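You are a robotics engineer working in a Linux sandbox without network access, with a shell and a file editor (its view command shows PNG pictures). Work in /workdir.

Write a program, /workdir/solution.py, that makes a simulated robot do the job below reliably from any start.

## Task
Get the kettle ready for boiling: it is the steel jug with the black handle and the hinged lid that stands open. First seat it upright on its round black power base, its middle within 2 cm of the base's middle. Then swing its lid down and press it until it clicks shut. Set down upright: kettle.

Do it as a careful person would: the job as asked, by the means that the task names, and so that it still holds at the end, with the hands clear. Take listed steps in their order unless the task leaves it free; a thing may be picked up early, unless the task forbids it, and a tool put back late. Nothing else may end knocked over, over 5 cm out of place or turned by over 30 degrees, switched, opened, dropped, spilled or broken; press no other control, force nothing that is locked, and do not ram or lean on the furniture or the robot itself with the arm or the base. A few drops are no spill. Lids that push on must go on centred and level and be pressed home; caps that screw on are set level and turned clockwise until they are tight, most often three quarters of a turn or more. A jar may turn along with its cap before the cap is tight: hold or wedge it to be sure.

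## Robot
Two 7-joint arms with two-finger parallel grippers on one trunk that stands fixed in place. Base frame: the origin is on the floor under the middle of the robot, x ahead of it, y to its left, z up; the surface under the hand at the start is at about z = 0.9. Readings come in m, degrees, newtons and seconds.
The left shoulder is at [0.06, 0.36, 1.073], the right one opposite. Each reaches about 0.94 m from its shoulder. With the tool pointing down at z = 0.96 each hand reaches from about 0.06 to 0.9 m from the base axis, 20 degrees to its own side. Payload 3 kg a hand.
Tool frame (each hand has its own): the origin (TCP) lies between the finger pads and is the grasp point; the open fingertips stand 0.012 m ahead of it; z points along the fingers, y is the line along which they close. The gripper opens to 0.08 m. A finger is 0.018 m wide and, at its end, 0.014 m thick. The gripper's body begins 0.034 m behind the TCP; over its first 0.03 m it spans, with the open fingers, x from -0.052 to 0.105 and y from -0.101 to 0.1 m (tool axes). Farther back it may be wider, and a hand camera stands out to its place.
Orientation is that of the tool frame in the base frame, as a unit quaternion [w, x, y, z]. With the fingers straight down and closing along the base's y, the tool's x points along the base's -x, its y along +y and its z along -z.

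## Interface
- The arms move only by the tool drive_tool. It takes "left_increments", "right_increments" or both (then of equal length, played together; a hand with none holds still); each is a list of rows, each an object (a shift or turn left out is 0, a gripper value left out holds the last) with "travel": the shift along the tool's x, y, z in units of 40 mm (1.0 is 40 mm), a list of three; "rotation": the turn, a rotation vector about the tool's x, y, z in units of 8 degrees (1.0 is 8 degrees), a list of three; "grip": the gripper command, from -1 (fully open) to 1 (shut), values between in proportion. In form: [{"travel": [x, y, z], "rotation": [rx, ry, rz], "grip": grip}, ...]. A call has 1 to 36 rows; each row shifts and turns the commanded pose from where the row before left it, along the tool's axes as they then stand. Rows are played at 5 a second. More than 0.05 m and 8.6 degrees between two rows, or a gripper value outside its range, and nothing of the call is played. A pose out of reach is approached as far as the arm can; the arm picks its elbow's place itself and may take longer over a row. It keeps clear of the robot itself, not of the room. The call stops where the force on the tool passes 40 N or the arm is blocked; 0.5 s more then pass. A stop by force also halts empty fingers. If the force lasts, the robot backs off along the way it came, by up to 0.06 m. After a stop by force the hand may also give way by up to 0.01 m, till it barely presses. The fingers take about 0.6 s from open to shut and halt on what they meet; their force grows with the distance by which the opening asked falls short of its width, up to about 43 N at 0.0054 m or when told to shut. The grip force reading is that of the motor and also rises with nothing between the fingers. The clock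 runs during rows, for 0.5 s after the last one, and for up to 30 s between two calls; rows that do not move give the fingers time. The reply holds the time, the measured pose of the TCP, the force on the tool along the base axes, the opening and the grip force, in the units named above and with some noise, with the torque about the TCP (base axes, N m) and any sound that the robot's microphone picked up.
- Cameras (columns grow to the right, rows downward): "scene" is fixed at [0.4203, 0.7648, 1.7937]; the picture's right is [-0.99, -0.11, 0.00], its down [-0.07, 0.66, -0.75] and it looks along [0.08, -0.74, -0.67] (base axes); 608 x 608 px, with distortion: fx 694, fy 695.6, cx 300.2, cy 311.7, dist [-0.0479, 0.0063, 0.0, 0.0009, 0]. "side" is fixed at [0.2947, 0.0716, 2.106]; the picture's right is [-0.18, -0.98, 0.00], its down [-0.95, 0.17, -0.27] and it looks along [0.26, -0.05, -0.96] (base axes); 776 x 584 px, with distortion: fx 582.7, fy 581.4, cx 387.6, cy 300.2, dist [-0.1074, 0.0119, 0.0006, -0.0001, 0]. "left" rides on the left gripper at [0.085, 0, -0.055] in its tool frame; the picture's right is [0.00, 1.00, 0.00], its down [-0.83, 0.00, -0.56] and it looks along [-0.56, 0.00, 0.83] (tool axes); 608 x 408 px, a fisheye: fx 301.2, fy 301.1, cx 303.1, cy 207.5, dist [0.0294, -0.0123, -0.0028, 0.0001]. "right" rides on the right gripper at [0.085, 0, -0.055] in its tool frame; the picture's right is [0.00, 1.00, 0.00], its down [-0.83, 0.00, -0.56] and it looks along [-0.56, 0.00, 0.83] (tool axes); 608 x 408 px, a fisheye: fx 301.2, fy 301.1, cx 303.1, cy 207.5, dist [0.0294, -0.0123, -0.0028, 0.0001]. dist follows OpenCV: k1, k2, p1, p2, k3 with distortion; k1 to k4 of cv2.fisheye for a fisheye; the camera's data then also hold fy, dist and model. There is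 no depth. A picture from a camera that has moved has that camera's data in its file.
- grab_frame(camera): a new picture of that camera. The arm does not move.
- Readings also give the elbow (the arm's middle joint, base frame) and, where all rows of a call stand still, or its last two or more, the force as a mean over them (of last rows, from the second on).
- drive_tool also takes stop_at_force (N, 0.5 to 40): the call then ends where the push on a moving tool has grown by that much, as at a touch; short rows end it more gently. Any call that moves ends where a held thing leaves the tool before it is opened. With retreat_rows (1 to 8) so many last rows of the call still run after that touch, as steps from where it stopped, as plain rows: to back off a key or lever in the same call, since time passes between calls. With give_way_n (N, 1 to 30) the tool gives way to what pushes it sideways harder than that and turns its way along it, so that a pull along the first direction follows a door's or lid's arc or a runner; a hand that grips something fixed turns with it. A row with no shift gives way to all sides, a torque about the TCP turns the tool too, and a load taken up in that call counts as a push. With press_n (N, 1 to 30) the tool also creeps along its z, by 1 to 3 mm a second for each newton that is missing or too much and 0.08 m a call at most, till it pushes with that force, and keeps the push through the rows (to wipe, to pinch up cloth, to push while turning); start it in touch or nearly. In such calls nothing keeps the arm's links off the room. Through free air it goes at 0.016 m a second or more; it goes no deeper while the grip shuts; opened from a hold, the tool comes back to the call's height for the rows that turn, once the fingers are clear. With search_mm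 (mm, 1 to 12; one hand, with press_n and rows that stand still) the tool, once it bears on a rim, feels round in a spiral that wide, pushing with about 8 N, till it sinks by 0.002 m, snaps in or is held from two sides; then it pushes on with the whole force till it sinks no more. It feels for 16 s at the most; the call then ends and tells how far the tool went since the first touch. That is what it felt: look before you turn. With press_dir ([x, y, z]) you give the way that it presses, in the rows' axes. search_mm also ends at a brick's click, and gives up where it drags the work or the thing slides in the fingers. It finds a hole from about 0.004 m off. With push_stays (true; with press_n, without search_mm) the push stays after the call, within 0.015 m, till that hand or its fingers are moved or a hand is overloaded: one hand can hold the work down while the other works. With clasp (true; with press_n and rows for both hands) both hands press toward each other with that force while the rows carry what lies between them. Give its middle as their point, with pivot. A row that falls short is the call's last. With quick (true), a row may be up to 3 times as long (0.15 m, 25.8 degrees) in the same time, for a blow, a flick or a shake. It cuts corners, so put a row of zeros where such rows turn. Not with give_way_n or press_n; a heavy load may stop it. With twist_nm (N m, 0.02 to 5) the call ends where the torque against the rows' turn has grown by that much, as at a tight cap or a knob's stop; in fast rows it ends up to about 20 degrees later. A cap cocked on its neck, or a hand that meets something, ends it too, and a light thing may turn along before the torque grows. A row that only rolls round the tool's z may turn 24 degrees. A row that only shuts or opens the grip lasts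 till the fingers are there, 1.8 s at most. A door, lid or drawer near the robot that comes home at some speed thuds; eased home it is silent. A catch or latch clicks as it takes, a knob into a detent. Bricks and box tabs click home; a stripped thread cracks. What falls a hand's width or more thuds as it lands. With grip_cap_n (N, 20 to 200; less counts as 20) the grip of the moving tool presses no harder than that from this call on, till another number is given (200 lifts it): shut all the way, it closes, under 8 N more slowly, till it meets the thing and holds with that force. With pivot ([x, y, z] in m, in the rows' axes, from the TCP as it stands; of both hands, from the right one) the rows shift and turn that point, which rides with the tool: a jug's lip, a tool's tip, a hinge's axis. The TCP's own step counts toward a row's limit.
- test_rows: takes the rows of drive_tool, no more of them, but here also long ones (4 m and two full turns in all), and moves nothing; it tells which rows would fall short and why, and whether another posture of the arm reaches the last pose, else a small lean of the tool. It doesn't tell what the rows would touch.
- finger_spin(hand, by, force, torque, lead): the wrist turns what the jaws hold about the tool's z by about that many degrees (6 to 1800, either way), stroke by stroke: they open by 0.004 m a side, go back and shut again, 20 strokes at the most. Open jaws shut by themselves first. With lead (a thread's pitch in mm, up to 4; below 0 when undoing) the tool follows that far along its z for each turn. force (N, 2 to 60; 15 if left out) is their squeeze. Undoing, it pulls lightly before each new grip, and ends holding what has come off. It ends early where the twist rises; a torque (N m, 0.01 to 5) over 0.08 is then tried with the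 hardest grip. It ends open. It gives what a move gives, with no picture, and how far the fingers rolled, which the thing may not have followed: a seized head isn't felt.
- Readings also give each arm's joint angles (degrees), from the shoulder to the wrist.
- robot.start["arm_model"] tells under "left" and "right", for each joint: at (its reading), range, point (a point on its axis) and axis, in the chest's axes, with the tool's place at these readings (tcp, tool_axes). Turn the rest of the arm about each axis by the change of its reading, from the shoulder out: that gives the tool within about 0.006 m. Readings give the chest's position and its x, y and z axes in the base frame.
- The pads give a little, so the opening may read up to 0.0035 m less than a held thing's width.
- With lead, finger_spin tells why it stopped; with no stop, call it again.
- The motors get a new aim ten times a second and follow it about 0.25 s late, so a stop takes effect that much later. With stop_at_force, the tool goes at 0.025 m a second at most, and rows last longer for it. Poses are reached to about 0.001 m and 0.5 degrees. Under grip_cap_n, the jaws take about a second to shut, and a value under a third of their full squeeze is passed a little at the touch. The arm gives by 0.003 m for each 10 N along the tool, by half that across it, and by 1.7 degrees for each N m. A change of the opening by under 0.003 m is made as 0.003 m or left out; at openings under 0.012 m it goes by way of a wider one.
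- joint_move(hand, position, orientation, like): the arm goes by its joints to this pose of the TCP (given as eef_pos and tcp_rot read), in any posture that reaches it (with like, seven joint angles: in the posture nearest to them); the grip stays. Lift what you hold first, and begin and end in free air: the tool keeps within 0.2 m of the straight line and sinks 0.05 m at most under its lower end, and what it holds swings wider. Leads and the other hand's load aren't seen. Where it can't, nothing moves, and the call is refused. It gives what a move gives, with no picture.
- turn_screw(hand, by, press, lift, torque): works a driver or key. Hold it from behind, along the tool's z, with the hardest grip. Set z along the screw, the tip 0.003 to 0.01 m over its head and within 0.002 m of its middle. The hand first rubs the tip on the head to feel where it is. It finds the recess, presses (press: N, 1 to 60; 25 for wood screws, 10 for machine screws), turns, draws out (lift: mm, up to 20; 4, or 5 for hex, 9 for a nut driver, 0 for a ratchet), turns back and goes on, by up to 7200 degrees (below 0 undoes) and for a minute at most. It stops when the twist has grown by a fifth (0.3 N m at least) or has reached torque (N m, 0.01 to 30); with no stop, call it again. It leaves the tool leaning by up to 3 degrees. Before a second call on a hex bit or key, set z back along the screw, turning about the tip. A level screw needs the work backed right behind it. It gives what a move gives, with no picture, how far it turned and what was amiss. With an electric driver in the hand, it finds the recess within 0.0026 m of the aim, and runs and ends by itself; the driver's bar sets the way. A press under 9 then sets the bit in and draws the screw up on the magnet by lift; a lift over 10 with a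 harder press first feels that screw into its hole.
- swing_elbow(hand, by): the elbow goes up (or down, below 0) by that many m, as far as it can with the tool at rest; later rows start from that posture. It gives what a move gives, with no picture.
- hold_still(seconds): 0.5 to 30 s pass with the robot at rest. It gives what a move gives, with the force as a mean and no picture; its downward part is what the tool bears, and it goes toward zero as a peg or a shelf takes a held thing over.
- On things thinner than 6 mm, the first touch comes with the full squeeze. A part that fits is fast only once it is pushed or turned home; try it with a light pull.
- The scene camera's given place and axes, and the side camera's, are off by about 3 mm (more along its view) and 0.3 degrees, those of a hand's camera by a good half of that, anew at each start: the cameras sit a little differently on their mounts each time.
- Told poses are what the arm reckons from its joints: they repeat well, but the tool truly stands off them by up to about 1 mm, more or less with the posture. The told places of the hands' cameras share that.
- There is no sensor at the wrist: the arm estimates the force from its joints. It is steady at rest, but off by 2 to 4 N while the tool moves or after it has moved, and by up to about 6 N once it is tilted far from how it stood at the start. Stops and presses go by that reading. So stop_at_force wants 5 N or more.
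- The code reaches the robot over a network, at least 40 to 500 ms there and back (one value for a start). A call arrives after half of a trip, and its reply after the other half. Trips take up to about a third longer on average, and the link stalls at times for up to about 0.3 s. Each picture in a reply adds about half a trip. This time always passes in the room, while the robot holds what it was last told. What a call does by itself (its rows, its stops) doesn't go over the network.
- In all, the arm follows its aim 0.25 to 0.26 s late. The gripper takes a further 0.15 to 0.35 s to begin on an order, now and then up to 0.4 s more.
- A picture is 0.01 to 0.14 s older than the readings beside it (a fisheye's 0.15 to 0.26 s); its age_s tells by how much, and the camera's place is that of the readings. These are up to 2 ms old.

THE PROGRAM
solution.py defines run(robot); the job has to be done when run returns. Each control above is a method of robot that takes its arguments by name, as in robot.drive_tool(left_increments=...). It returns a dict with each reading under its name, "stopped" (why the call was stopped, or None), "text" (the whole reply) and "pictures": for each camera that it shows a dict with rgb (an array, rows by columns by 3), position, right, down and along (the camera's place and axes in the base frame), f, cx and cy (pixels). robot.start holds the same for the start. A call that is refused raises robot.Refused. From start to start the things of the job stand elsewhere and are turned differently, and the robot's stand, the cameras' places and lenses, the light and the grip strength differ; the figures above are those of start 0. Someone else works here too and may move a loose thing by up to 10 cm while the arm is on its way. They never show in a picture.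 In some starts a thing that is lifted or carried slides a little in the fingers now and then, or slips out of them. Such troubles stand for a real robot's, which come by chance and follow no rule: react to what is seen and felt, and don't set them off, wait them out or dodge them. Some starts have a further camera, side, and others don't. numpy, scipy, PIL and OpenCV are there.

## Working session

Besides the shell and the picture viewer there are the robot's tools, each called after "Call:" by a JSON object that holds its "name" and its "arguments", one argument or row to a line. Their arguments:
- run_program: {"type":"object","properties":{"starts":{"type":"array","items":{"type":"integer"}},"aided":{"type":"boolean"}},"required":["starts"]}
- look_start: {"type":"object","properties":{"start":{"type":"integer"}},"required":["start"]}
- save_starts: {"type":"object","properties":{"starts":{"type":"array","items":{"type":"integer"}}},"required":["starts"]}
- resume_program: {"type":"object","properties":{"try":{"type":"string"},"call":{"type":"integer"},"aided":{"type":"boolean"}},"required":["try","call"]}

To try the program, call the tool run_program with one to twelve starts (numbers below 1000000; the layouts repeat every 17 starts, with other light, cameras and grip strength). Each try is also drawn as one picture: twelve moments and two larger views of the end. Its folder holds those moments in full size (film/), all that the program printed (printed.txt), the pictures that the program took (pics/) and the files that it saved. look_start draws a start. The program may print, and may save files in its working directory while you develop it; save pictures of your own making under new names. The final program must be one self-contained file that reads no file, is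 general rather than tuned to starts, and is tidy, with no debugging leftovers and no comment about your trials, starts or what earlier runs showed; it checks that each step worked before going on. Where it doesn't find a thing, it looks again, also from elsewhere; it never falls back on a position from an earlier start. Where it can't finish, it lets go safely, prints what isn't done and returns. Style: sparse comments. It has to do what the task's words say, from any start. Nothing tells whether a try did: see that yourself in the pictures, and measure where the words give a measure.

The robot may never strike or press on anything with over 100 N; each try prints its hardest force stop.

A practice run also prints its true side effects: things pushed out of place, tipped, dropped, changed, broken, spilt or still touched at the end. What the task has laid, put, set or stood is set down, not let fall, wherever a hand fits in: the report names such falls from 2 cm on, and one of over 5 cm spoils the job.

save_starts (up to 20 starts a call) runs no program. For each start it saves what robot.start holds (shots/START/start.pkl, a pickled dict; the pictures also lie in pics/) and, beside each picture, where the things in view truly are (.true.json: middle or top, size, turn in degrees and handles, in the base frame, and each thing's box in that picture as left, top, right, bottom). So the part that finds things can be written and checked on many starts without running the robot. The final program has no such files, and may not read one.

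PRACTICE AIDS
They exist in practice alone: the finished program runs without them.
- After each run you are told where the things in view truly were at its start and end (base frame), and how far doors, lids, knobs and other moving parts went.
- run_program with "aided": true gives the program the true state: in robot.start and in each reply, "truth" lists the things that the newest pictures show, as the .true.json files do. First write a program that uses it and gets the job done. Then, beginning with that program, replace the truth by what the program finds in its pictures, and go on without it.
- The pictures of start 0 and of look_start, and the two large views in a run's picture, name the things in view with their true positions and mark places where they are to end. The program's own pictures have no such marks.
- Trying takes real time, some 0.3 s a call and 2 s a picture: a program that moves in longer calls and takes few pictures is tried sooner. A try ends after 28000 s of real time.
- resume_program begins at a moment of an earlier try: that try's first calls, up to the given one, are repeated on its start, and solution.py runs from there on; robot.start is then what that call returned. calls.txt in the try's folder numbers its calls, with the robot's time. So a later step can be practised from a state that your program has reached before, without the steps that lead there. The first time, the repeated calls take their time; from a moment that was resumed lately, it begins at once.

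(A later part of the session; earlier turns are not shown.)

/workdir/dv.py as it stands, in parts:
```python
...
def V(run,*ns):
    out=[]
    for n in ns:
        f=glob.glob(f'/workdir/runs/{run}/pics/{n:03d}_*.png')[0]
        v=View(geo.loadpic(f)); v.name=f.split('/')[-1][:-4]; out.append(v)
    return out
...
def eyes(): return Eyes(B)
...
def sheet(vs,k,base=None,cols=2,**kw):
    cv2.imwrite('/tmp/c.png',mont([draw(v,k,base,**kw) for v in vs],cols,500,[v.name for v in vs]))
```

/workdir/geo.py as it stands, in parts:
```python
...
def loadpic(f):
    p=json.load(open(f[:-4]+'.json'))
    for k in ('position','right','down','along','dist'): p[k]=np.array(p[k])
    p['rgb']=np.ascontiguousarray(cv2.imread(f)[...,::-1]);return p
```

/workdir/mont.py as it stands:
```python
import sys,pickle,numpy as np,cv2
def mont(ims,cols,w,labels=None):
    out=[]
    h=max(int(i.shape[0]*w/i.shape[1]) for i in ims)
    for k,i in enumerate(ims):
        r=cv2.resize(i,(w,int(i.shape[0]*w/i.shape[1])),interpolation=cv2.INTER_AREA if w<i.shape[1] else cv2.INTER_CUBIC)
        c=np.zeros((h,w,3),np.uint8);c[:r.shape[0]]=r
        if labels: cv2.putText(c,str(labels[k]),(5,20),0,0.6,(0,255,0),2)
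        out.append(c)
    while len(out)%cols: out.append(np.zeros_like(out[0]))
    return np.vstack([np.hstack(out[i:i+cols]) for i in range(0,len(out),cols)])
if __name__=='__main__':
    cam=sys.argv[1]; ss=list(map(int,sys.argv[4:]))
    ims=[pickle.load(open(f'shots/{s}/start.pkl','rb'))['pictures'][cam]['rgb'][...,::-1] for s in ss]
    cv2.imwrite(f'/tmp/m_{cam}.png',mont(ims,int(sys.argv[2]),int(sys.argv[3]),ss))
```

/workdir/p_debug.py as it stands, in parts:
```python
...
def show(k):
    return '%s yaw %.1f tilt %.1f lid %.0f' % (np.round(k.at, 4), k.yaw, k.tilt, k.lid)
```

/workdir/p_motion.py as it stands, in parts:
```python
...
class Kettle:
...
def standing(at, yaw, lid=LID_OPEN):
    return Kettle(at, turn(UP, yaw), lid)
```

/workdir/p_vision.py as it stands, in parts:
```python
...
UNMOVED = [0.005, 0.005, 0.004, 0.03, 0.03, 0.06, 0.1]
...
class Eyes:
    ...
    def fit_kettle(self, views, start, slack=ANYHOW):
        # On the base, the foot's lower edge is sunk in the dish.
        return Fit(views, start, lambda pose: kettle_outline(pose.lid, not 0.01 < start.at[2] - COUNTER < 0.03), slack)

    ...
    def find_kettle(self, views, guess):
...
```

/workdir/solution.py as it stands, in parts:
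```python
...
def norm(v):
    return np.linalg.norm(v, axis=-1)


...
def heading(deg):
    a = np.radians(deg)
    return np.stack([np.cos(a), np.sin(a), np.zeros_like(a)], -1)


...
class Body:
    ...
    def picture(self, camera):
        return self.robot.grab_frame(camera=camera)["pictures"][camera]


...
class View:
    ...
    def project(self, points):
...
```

Call:
{"name": "run_program", "arguments": {
  "starts": [20409,22110,23811,25512,27213,28914,30615,32316]
}}

```text
start 20409: the program ran to its end; ended at 142 s after 80 calls; force stops 0; side effects: none; picture: runs/017_start20409/film.png
truly, at the start (base frame, m): kettle middle [0.49, 0.124, 0.998], turned -90.0 degrees; kettle base middle [0.736, -0.041, 0.911], turned 14.0 degrees; kettle lid middle [0.491, 0.103, 1.156], turned to 82.0 degrees (shut 0.0, open 82.0); vacuum jug stopper middle [0.75, 0.155, 1.128], turned -90.0 degrees; mug middle [0.887, 0.229, 1.246], turned -90.0 degrees; kettle switch middle [0.393, 0.1, 0.922], turned to 0.0 degrees (shut 0.0, open 14.0); vacuum jug middle [0.75, 0.178, 1.008], turned -90.0 degrees; mug middle [0.887, 0.124, 1.246], turned -90.0 degrees
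truly, at the end (base frame, m): kettle middle [0.719, -0.066, 1.014], turned -126.0 degrees; kettle base middle [0.736, -0.041, 0.911], turned 14.0 degrees; kettle lid middle [0.736, -0.044, 1.115], turned to -0.0 degrees (shut 0.0, open 82.0); vacuum jug stopper middle [0.75, 0.155, 1.128], turned -90.0 degrees; kettle switch middle [0.627, -0.029, 0.938], turned to 0.0 degrees (shut 0.0, open 14.0)
truly, parts that move: kettle lid turns from 0 (shut) to 82 (open) degrees: 82 at the start, -0 to 82 on the way, -0 at the end; kettle switch turns from 0 (shut) to 14 (open) degrees: 0 at the start, 0 to 0 on the way, 0 at the end; dishwasher dial turns from 0 (shut) to 120 (open) degrees: 0 at the start, 0 to 0 on the way, 0 at the end; left corkscrew wing turns from 0 (shut) to 130 (open) degrees: -0 at the start, -0 to -0 on the way, -0 at the end; corkscrew frame slides from 0 (shut) to 30 (open) mm: -0 at the start, -0 to -0 on the way, -0 at the end; right corkscrew wing turns from 0 (shut) to 130 (open) degrees: -0 at the start, -0 to -0 on the way, -0 at the end; sixth sliding hook slides from -25 (shut) to 25 (open) mm: 0 at the start, 0 to 0 on the way, 0 at the end; seventh sliding hook slides from -25 (shut) to 25 (open) mm: 0 at the start, 0 to 0 on the way, 0 at the end
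The kettle is seated on its base and its lid has clicked shut.

start 22110: the program ran to its end; ended at 137 s after 100 calls; force stops 0; side effects: none; picture: runs/017_start22110/film.png
truly, at the start (base frame, m): kettle middle [0.654, 0.285, 0.998], turned -90.0 degrees; kettle base middle [0.812, -0.065, 0.911], turned -14.0 degrees; kettle lid middle [0.655, 0.264, 1.156], turned to 82.0 degrees (shut 0.0, open 82.0); snaps glass middle [0.85, 0.09, 1.509], turned -92.0 degrees
truly, at the end (base frame, m): kettle middle [0.812, -0.099, 1.021], turned -131.0 degrees; kettle base middle [0.832, -0.076, 0.911], turned -5.0 degrees; kettle lid middle [0.835, -0.072, 1.12], turned to -0.0 degrees (shut 0.0, open 82.0)
truly, parts that move: kettle lid turns from 0 (shut) to 82 (open) degrees: 82 at the start, -0 to 82 on the way, -0 at the end; kettle switch turns from 0 (shut) to 14 (open) degrees: 0 at the start, 0 to 0 on the way, 0 at the end; dishwasher dial turns from 0 (shut) to 120 (open) degrees: 0 at the start, 0 to 0 on the way, 0 at the end; left corkscrew wing turns from 0 (shut) to 130 (open) degrees: -0 at the start, -0 to -0 on the way, -0 at the end; corkscrew frame slides from 0 (shut) to 30 (open) mm: -0 at the start, -0 to -0 on the way, -0 at the end; right corkscrew wing turns from 0 (shut) to 130 (open) degrees: -0 at the start, -0 to -0 on the way, -0 at the end; seventh sliding hook slides from -25 (shut) to 25 (open) mm: 0 at the start, 0 to 0 on the way, 0 at the end; last sliding hook slides from -25 (shut) to 25 (open) mm: 0 at the start, 0 to 0 on the way, 0 at the end
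The kettle is seated on its base and its lid has clicked shut.

start 23811: the program ran to its end; ended at 153 s after 91 calls; force stops 0; side effects: none; picture: runs/017_start23811/film.png
truly, at the start (base frame, m): kettle middle [0.504, 0.141, 0.998], turned -90.0 degrees; kettle base middle [0.734, -0.235, 0.911], turned -65.0 degrees; kettle lid middle [0.505, 0.119, 1.156], turned to 82.0 degrees (shut 0.0, open 82.0); snaps glass middle [0.703, 0.221, 1.509], turned -87.0 degrees; snaps glass middle [0.702, 0.151, 1.509], turned -90.0 degrees; snaps glass middle [0.704, 0.008, 1.509], turned -104.0 degrees; snaps glass middle [0.701, 0.083, 1.509], turned -84.0 degrees; vacuum jug stopper middle [0.7, 0.055, 1.128], turned -90.0 degrees; pot holder ring middle [0.836, 0.3, 1.277], turned -90.0 degrees; mug middle [0.837, 0.129, 1.246], turned -90.0 degrees; kettle switch middle [0.407, 0.117, 0.922], turned to 0.0 degrees (shut 0.0, open 14.0)
truly, at the end (base frame, m): kettle middle [0.715, -0.259, 1.017], turned -143.0 degrees; kettle base middle [0.75, -0.242, 0.911], turned -72.0 degrees; kettle lid middle [0.731, -0.248, 1.12], turned to -0.0 degrees (shut 0.0, open 82.0); snaps glass middle [0.702, 0.151, 1.509], turned -90.0 degrees; snaps glass middle [0.703, 0.221, 1.509], turned -87.0 degrees; snaps glass middle [0.701, 0.083, 1.509], turned -84.0 degrees; snaps glass middle [0.704, 0.008, 1.509], turned -104.0 degrees; vacuum jug stopper middle [0.7, 0.055, 1.128], turned -90.0 degrees; last sliding hook middle [0.847, -0.36, 1.317], slid to 0.0 (shut -0.025, open 0.025); corkscrew middle [0.837, -0.36, 1.206], turned -90.0 degrees; seventh sliding hook middle [0.847, -0.27, 1.317], slid to 0.0 (shut -0.025, open 0.025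); third sliding hook middle [0.847, 0.125, 1.317], slid to -0.0 (shut -0.025, open 0.025); left corkscrew wing middle [0.837, -0.338, 1.168], turned to -0.0 degrees (shut 0.0, open 130.0); corkscrew frame middle [0.837, -0.36, 1.166], slid to -0.0 (shut 0.0, open 0.03); right corkscrew wing middle [0.837, -0.382, 1.168], turned to -0.0 degrees (shut 0.0, open 130.0); mug middle [0.837, 0.129, 1.246], turned -90.0 degrees
truly, parts that move: kettle lid turns from 0 (shut) to 82 (open) degrees: 82 at the start, -0 to 82 on the way, -0 at the end; kettle switch turns from 0 (shut) to 14 (open) degrees: 0 at the start, 0 to 0 on the way, 0 at the end; third sliding hook slides from -25 (shut) to 25 (open) mm: -0 at the start, -0 to -0 on the way, -0 at the end; fourth sliding hook slides from -25 (shut) to 25 (open) mm: -0 at the start, -0 to -0 on the way, -0 at the end; dishwasher dial turns from 0 (shut) to 120 (open) degrees: 0 at the start, 0 to 0 on the way, 0 at the end; left corkscrew wing turns from 0 (shut) to 130 (open) degrees: -0 at the start, -0 to -0 on the way, -0 at the end; corkscrew frame slides from 0 (shut) to 30 (open) mm: -0 at the start, -0 to -0 on the way, -0 at the end; right corkscrew wing turns from 0 (shut) to 130 (open) degrees: -0 at the start, -0 to -0 on the way, -0 at the end
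The kettle is seated on its base and its lid has clicked shut.

start 25512: the program ran to its end; ended at 139 s after 78 calls; force stops 0; side effects: none; picture: runs/017_start25512/film.png
truly, at the start (base frame, m): kettle middle [0.575, 0.243, 0.998], turned -90.0 degrees; kettle base middle [0.72, -0.284, 0.911], turned 178.0 degrees; kettle lid middle [0.576, 0.221, 1.156], turned to 82.0 degrees (shut 0.0, open 82.0); snaps glass middle [0.799, 0.39, 1.509], turned -98.0 degrees; snaps glass middle [0.803, 0.321, 1.509], turned -87.0 degrees; snaps glass middle [0.8, 0.04, 1.509], turned -92.0 degrees; snaps glass middle [0.801, 0.183, 1.509], turned -84.0 degrees
truly, at the end (base frame, m): kettle middle [0.694, -0.303, 1.014], turned -143.0 degrees; kettle base middle [0.72, -0.284, 0.911], turned 178.0 degrees; kettle lid middle [0.716, -0.286, 1.115], turned to -0.0 degrees (shut 0.0, open 82.0); snaps glass middle [0.801, 0.183, 1.509], turned -84.0 degrees; snaps glass middle [0.8, 0.04, 1.509], turned -92.0 degrees; snaps glass middle [0.803, 0.321, 1.509], turned -87.0 degrees; vacuum jug stopper middle [0.8, 0.155, 1.128], turned -90.0 degrees; kettle switch middle [0.616, -0.24, 0.938], turned to 0.0 degrees (shut 0.0, open 14.0)
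truly, parts that move: kettle lid turns from 0 (shut) to 82 (open) degrees: 82 at the start, -0 to 82 on the way, -0 at the end; kettle switch turns from 0 (shut) to 14 (open) degrees: 0 at the start, 0 to 0 on the way, 0 at the end; left corkscrew wing turns from 0 (shut) to 130 (open) degrees: -0 at the start, -0 to -0 on the way, -0 at the end; corkscrew frame slides from 0 (shut) to 30 (open) mm: -0 at the start, -0 to -0 on the way, -0 at the end; right corkscrew wing turns from 0 (shut) to 130 (open) degrees: -0 at the start, -0 to -0 on the way, -0 at the end; tap spout turns from -50 (shut) to 50 (open) degrees: 0 at the start, 0 to 0 on the way, 0 at the end; last sliding hook slides from -25 (shut) to 25 (open) mm: 0 at the start, 0 to 0 on the way, 0 at the end; hot tap turns from 0 (shut) to 90 (open) degrees: 0 at the start, 0 to 0 on the way, 0 at the end
The kettle is seated on its base and its lid has clicked shut.

start 27213: the program ran to its end; ended at 114 s after 80 calls; force stops 0; side effects: none; picture: runs/017_start27213/film.png
truly, at the start (base frame, m): kettle middle [0.516, -0.165, 0.998], turned -90.0 degrees; kettle base middle [0.756, -0.301, 0.911], turned 83.0 degrees; kettle lid middle [0.517, -0.187, 1.156], turned to 82.0 degrees (shut 0.0, open 82.0); vacuum jug stopper middle [0.75, 0.155, 1.128], turned -90.0 degrees; tap spout middle [0.788, -0.59, 1.062], turned to 0.0 degrees (shut -50.0, open 50.0)
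truly, at the end (base frame, m): kettle middle [0.725, -0.318, 1.014], turned -145.0 degrees; kettle base middle [0.756, -0.301, 0.911], turned 83.0 degrees; kettle lid middle [0.748, -0.303, 1.115], turned to -0.0 degrees (shut 0.0, open 82.0); vacuum jug stopper middle [0.75, 0.155, 1.128], turned -90.0 degrees
truly, parts that move: kettle lid turns from 0 (shut) to 82 (open) degrees: 82 at the start, -0 to 82 on the way, -0 at the end; tap spout turns from -50 (shut) to 50 (open) degrees: 0 at the start, 0 to 0 on the way, 0 at the end; kettle switch turns from 0 (shut) to 14 (open) degrees: 0 at the start, 0 to 0 on the way, 0 at the end; right corkscrew wing turns from 0 (shut) to 130 (open) degrees: -0 at the start, -0 to -0 on the way, -0 at the end; corkscrew frame slides from 0 (shut) to 30 (open) mm: -0 at the start, -0 to -0 on the way, -0 at the end; hot tap turns from 0 (shut) to 90 (open) degrees: 0 at the start, 0 to 0 on the way, 0 at the end; left corkscrew wing turns from 0 (shut) to 130 (open) degrees: -0 at the start, -0 to -0 on the way, -0 at the end; last sliding hook slides from -25 (shut) to 25 (open) mm: 0 at the start, 0 to 0 on the way, 0 at the end
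The kettle is seated on its base and its lid has clicked shut.

start 28914: the program ran to its end; ended at 119 s after 81 calls; force stops 0; side effects: none; picture: runs/017_start28914/film.png
truly, at the start (base frame, m): kettle middle [0.634, 0.204, 0.998], turned -90.0 degrees; kettle base middle [0.854, -0.004, 0.911], turned -3.0 degrees; kettle lid middle [0.635, 0.183, 1.156], turned to 82.0 degrees (shut 0.0, open 82.0); vacuum jug stopper middle [0.8, 0.205, 1.128], turned -90.0 degrees; snaps glass middle [0.804, 0.158, 1.509], turned -104.0 degrees; kettle switch middle [0.537, 0.18, 0.922], turned to 0.0 degrees (shut 0.0, open 14.0); snaps glass middle [0.8, 0.09, 1.509], turned -92.0 degrees
truly, at the end (base frame, m): kettle middle [0.836, -0.029, 1.014], turned -127.0 degrees; kettle base middle [0.854, -0.004, 0.911], turned -3.0 degrees; kettle lid middle [0.853, -0.007, 1.115], turned to -0.0 degrees (shut 0.0, open 82.0)
truly, parts that move: kettle lid turns from 0 (shut) to 82 (open) degrees: 82 at the start, -0 to 82 on the way, -0 at the end; kettle switch turns from 0 (shut) to 14 (open) degrees: 0 at the start, 0 to 0 on the way, 0 at the end; left corkscrew wing turns from 0 (shut) to 130 (open) degrees: -0 at the start, -0 to -0 on the way, -0 at the end; corkscrew frame slides from 0 (shut) to 30 (open) mm: -0 at the start, -0 to -0 on the way, -0 at the end; right corkscrew wing turns from 0 (shut) to 130 (open) degrees: -0 at the start, -0 to -0 on the way, -0 at the end; sixth sliding hook slides from -25 (shut) to 25 (open) mm: 0 at the start, 0 to 0 on the way, 0 at the end; seventh sliding hook slides from -25 (shut) to 25 (open) mm: 0 at the start, 0 to 0 on the way, 0 at the end; third sliding hook slides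 from -25 (shut) to 25 (open) mm: -0 at the start, -0 to -0 on the way, -0 at the end
The kettle is seated on its base and its lid has clicked shut.

start 30615: the program ran to its end; ended at 118 s after 86 calls; force stops 0; side effects: none; picture: runs/017_start30615/film.png
truly, at the start (base frame, m): kettle middle [0.505, 0.163, 0.998], turned -90.0 degrees; kettle base middle [0.877, -0.229, 0.916], turned -13.0 degrees; kettle lid middle [0.506, 0.142, 1.156], turned to 82.0 degrees (shut 0.0, open 82.0); snaps glass middle [0.852, 0.251, 1.509], turned -90.0 degrees; snaps glass middle [0.853, 0.321, 1.509], turned -87.0 degrees; snaps glass middle [0.849, 0.39, 1.509], turned -98.0 degrees; snaps glass middle [0.851, 0.183, 1.509], turned -84.0 degrees; glass cupboard door middle [0.72, 0.216, 1.764], turned to 0.0 degrees (shut 0.0, open 100.0); snaps glass middle [0.854, 0.108, 1.509], turned -104.0 degrees
truly, at the end (base frame, m): kettle middle [0.855, -0.262, 1.02], turned -141.0 degrees; kettle base middle [0.878, -0.229, 0.916], turned -13.0 degrees; kettle lid middle [0.874, -0.258, 1.123], turned to -0.0 degrees (shut 0.0, open 82.0)
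truly, parts that move: kettle lid turns from 0 (shut) to 82 (open) degrees: 82 at the start, -0 to 82 on the way, -0 at the end; glass cupboard door turns from 0 (shut) to 100 (open) degrees: 0 at the start, 0 to 0 on the way, 0 at the end; kettle switch turns from 0 (shut) to 14 (open) degrees: 0 at the start, 0 to 0 on the way, -0 at the end; dishwasher dial turns from 0 (shut) to 120 (open) degrees: 0 at the start, 0 to 0 on the way, 0 at the end; right corkscrew wing turns from 0 (shut) to 130 (open) degrees: -0 at the start, -0 to -0 on the way, -0 at the end; corkscrew frame slides from 0 (shut) to 30 (open) mm: -0 at the start, -0 to -0 on the way, -0 at the end; left corkscrew wing turns from 0 (shut) to 130 (open) degrees: -0 at the start, -0 to -0 on the way, -0 at the end; tap spout turns from -50 (shut) to 50 (open) degrees: 0 at the start, 0 to 0 on the way, 0 at the end
The kettle is seated on its base and its lid has clicked shut.

start 32316: the program ran to its end; ended at 124 s after 88 calls; force stops 0; side effects: none; picture: runs/017_start32316/film.png
truly, at the start (base frame, m): kettle middle [0.503, -0.145, 0.998], turned -90.0 degrees; kettle base middle [0.792, -0.27, 0.911], turned -91.0 degrees; kettle lid middle [0.504, -0.166, 1.156], turned to 82.0 degrees (shut 0.0, open 82.0); last sliding hook middle [0.897, -0.31, 1.317], slid to 0.0 (shut -0.025, open 0.025)
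truly, at the end (base frame, m): kettle middle [0.766, -0.288, 1.014], turned -143.0 degrees; kettle base middle [0.792, -0.27, 0.911], turned -91.0 degrees; kettle lid middle [0.789, -0.272, 1.115], turned to -0.0 degrees (shut 0.0, open 82.0); vacuum jug stopper middle [0.75, 0.105, 1.128], turned -90.0 degrees
truly, parts that move: kettle lid turns from 0 (shut) to 82 (open) degrees: 82 at the start, -0 to 82 on the way, -0 at the end; last sliding hook slides from -25 (shut) to 25 (open) mm: 0 at the start, 0 to 0 on the way, 0 at the end; kettle switch turns from 0 (shut) to 14 (open) degrees: 0 at the start, 0 to 0 on the way, 0 at the end; corkscrew frame slides from 0 (shut) to 30 (open) mm: -0 at the start, -0 to -0 on the way, -0 at the end; right corkscrew wing turns from 0 (shut) to 130 (open) degrees: -0 at the start, -0 to -0 on the way, -0 at the end; left corkscrew wing turns from 0 (shut) to 130 (open) degrees: -0 at the start, -0 to -0 on the way, -0 at the end; tap spout turns from -50 (shut) to 50 (open) degrees: 0 at the start, 0 to 0 on the way, 0 at the end; hot tap turns from 0 (shut) to 90 (open) degrees: 0 at the start, 0 to 0 on the way, 0 at the end
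Setback: the lid did not come down
The kettle is seated on its base and its lid has clicked shut.
```

```bash
cd /workdir && cmp solution.py bak/final1.py && echo same; python - <<'E'
import numpy as np
R={20409:(.719,-.066,-126,.736,-.041),22110:(.812,-.099,-131,.832,-.076),23811:(.715,-.259,-143,.75,-.242),25512:(.694,-.303,-143,.72,-.284),27213:(.725,-.318,-145,.756,-.301),28914:(.836,-.029,-127,.854,-.004),30615:(.855,-.262,-141,.878,-.229),32316:(.766,-.288,-143,.792,-.27)}
for s,(x,y,a,bx,by) in R.items(): a=np.radians(a); print(s,round(1000*np.hypot(x-.0312*np.cos(a)-bx,y-.0312*np.sin(a)-by),1),end=' | ')
E
echo; ls runs/017_start32316/pics | grep png | tail -22 | tr '\n' ' '; echo; tail -32 runs/017_start32316/calls.txt | cut -c1-110
```

```text
same
20409 1.4 | 22110 0.7 | 23811 10.2 | 25512 1.1 | 27213 5.5 | 28914 0.8 | 30615 13.4 | 32316 1.3 | 
057_right.png 058_left.png 059_scene.png 060_side.png 064_right.png 065_left.png 066_scene.png 067_side.png 076_right.png 077_left.png 081_right.png 082_left.png 084_right.png 085_left.png 086_scene.png 087_side.png 090_right.png 091_left.png 101_right.png 102_left.png 103_scene.png 104_side.png 
57 65.3 s grab_frame
58 65.5 s grab_frame
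59 69.4 s drive_tool
60 71.5 s drive_tool
61 77.5 s joint_move
62 79.6 s drive_tool
63 83.4 s drive_tool
64 83.6 s grab_frame
65 83.8 s grab_frame
66 85.8 s drive_tool
67 93.5 s drive_tool
68 93.6 s grab_frame
69 93.8 s grab_frame
70 98.0 s drive_tool
71 98.1 s grab_frame
72 98.3 s grab_frame
73 98.6 s grab_frame
74 98.8 s grab_frame
75 100.3 s drive_tool
76 103.1 s drive_tool
77 103.3 s grab_frame
78 103.5 s grab_frame
79 105.5 s drive_tool
80 113.2 s drive_tool
81 114.6 s drive_tool
82 118.0 s drive_tool
83 119.2 s hold_still
84 123.4 s drive_tool
85 123.5 s grab_frame
86 123.8 s grab_frame
87 124.0 s grab_frame
88 124.2 s grab_frame
```

```bash
cd /workdir && python - <<'E'
from dv import *
R='017_start32316'; E=eyes()
g0=standing([.791,-.269,.9155],-143)
k=E.find_kettle(V(R,76,77),g0); print('before',show(k))
vs=V(R,81,82)
for lid in (79,0):
    f=E.fit_kettle(vs,Kettle(k.at,k.rot,lid),UNMOVED); print(lid,show(f.pose),round(f.score,1),[round(E.fit_kettle([v],Kettle(k.at,k.rot,lid),UNMOVED).score,1) for v in vs])
    if lid: up=f.pose
k2=E.find_kettle(V(R,84,85,86,87),k); print('survey',show(k2))
sheet(vs+V(R,85,86),up,cols=4)
E
```

```text
before [ 0.788  -0.2683  0.9147] yaw -142.6 tilt 0.7 lid 82
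79 [ 0.789  -0.2701  0.9131] yaw -143.0 tilt 0.9 lid 82 37.3 [np.float64(7.9), np.float64(30.0)]
0 [ 0.7884 -0.2691  0.9141] yaw -142.7 tilt 0.8 lid 5 31.4 [np.float64(10.2), np.float64(26.7)]
survey [ 0.7903 -0.2688  0.9147] yaw -143.1 tilt 0.5 lid 1
```

View /tmp/c.png

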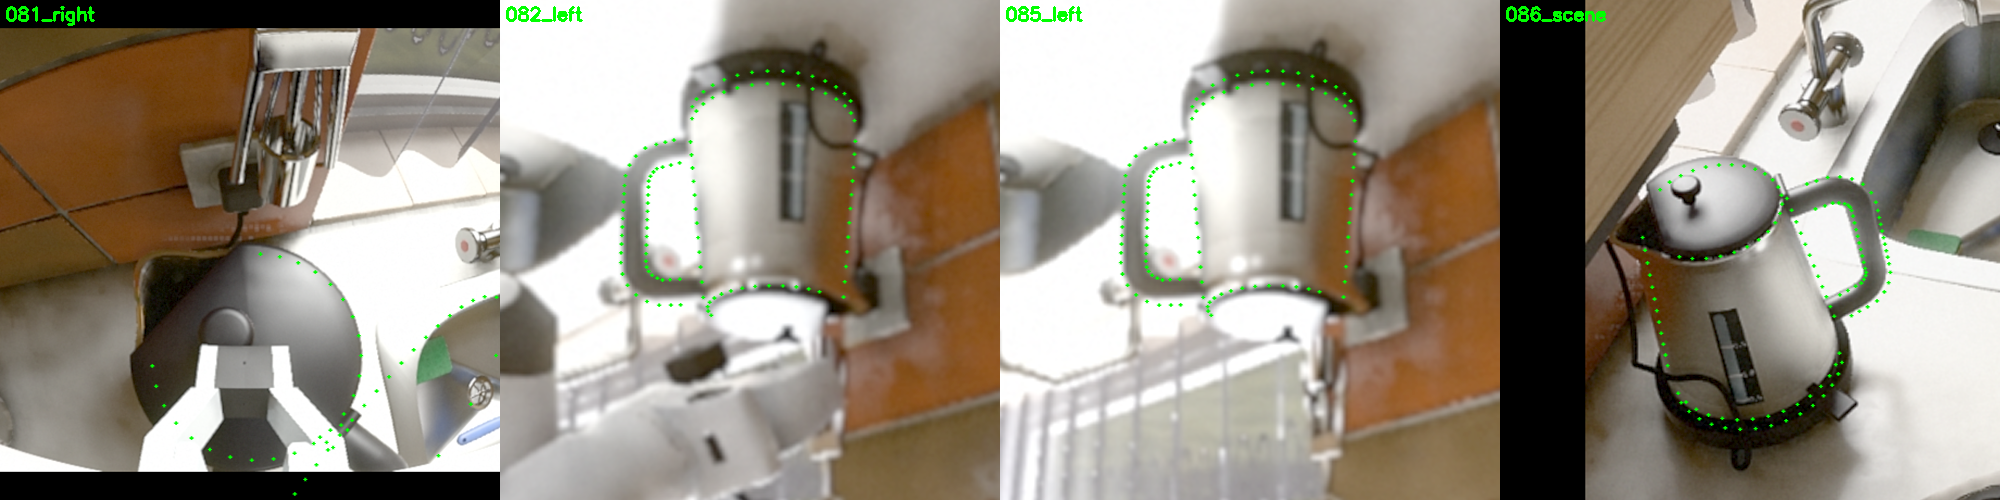

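```bash
cd /workdir && python - <<'E'
from dv import *
B={5100:(.868,-.157),6801:(.833,-.274),8502:(.756,-.286),10203:(.614,-.233),11904:(.951,-.149),13605:(.851,-.107),15306:(.847,-.173),17007:(.813,-.07),18708:(.744,-.296),20409:(.736,-.041),22110:(.832,-.076),23811:(.75,-.242),25512:(.72,-.284),27213:(.756,-.301),28914:(.854,-.004),30615:(.878,-.229),32316:(.792,-.27)}
ims=[];names=[]
for s,b in B.items():
    f=sorted(glob.glob(f'runs/01[67]_start{s}/pics/*_right.png'))[-1]
    v=View(geo.loadpic(f)); c=np.array([*b,1.01]); u,w,_=v.project(c); r=v.picture['f']*0.19/norm(c-v.position); k=120/r
    im=cv2.warpAffine(np.ascontiguousarray(v.picture['rgb'][...,::-1]),np.array([[k,0,120-u*k],[0,k,120-w*k]]),(240,240),flags=cv2.INTER_CUBIC)
    ims.append((255*(im/255.)**0.65).astype(np.uint8)); names.append(str(s))
cv2.imwrite('/tmp/c.png',mont(ims,6,240,names))
# lean from the true kettle and lid middles
for s,(x,y,a,lx,ly) in {15306:(.821,-.202,-138,.835,-.188),18708:(.714,-.309,-142,.734,-.285),22110:(.812,-.099,-131,.835,-.072),23811:(.715,-.259,-143,.731,-.248),30615:(.855,-.262,-141,.874,-.258)}.items():
    d=np.array([lx,ly,0])-np.array([x,y,0])+(0.0312-0.0028)*heading(np.array(float(a))); print(s,round(float(np.degrees(np.arcsin(norm(d)/0.101))),1))
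E
grep -nE "open\(|import |#|debug|truth" solution.py | cut -c1-140
```

```text
15306 4.9
18708 3.9
22110 4.0
23811 5.1
30615 8.1
6:from contextlib import suppress
8:import cv2
9:import numpy as np
10:from scipy.spatial.transform import Rotation
98:        # A straight wrist or elbow is as bad as a limit.
176:# The kettle's frame: origin in the middle of its foot, x toward the handle.
235:        # The gripper fills the foot of a hand camera's picture.
265:# An outline has a row for each point of an edge: centre, tangent, face, radius, taper, dark inside, on the lid.
390:# How far a fit may leave its first guess: shift (m), turn and lid (rad).
420:        # The points that lie on an edge, beyond those that would by chance.
465:        # On the base, the foot's lower edge is sunk in the dish.
519:                # It may lie tilted on its cord, which can be told only while much of it shows.
522:            # Under or behind the kettle, only a strip of its rim shows, if any.
533:# Beyond this x the hand stays low, under any wall cabinet.
535:# Heights of the held kettle's foot over the counter.
537:# Postures are joints 3 to 7. For the grip, the wrist bends to the left (1) or right (-1) of the forearm.
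708:        # The hand may hide the base from here; it is looked for again from above it.
777:            # The arm gives under the push, so the aim lies well below the lid.
```

View /tmp/c.png

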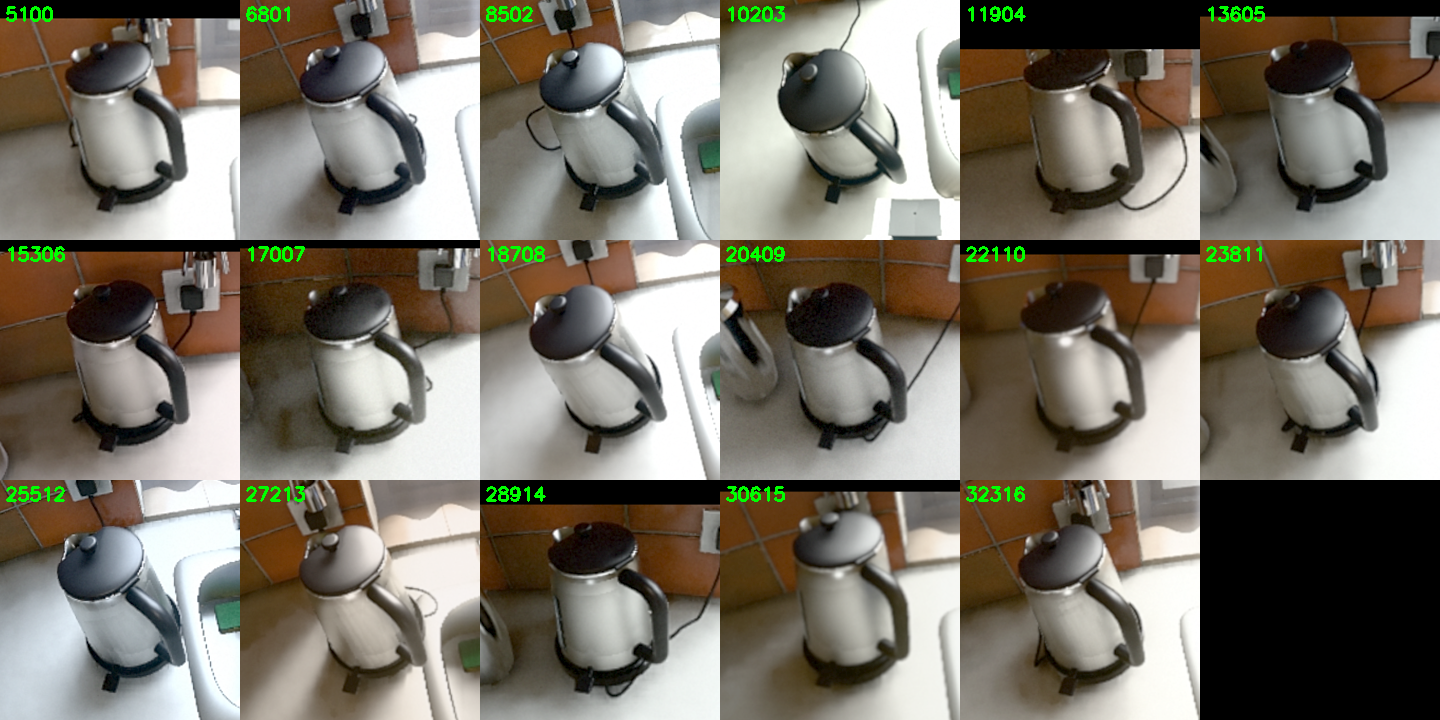

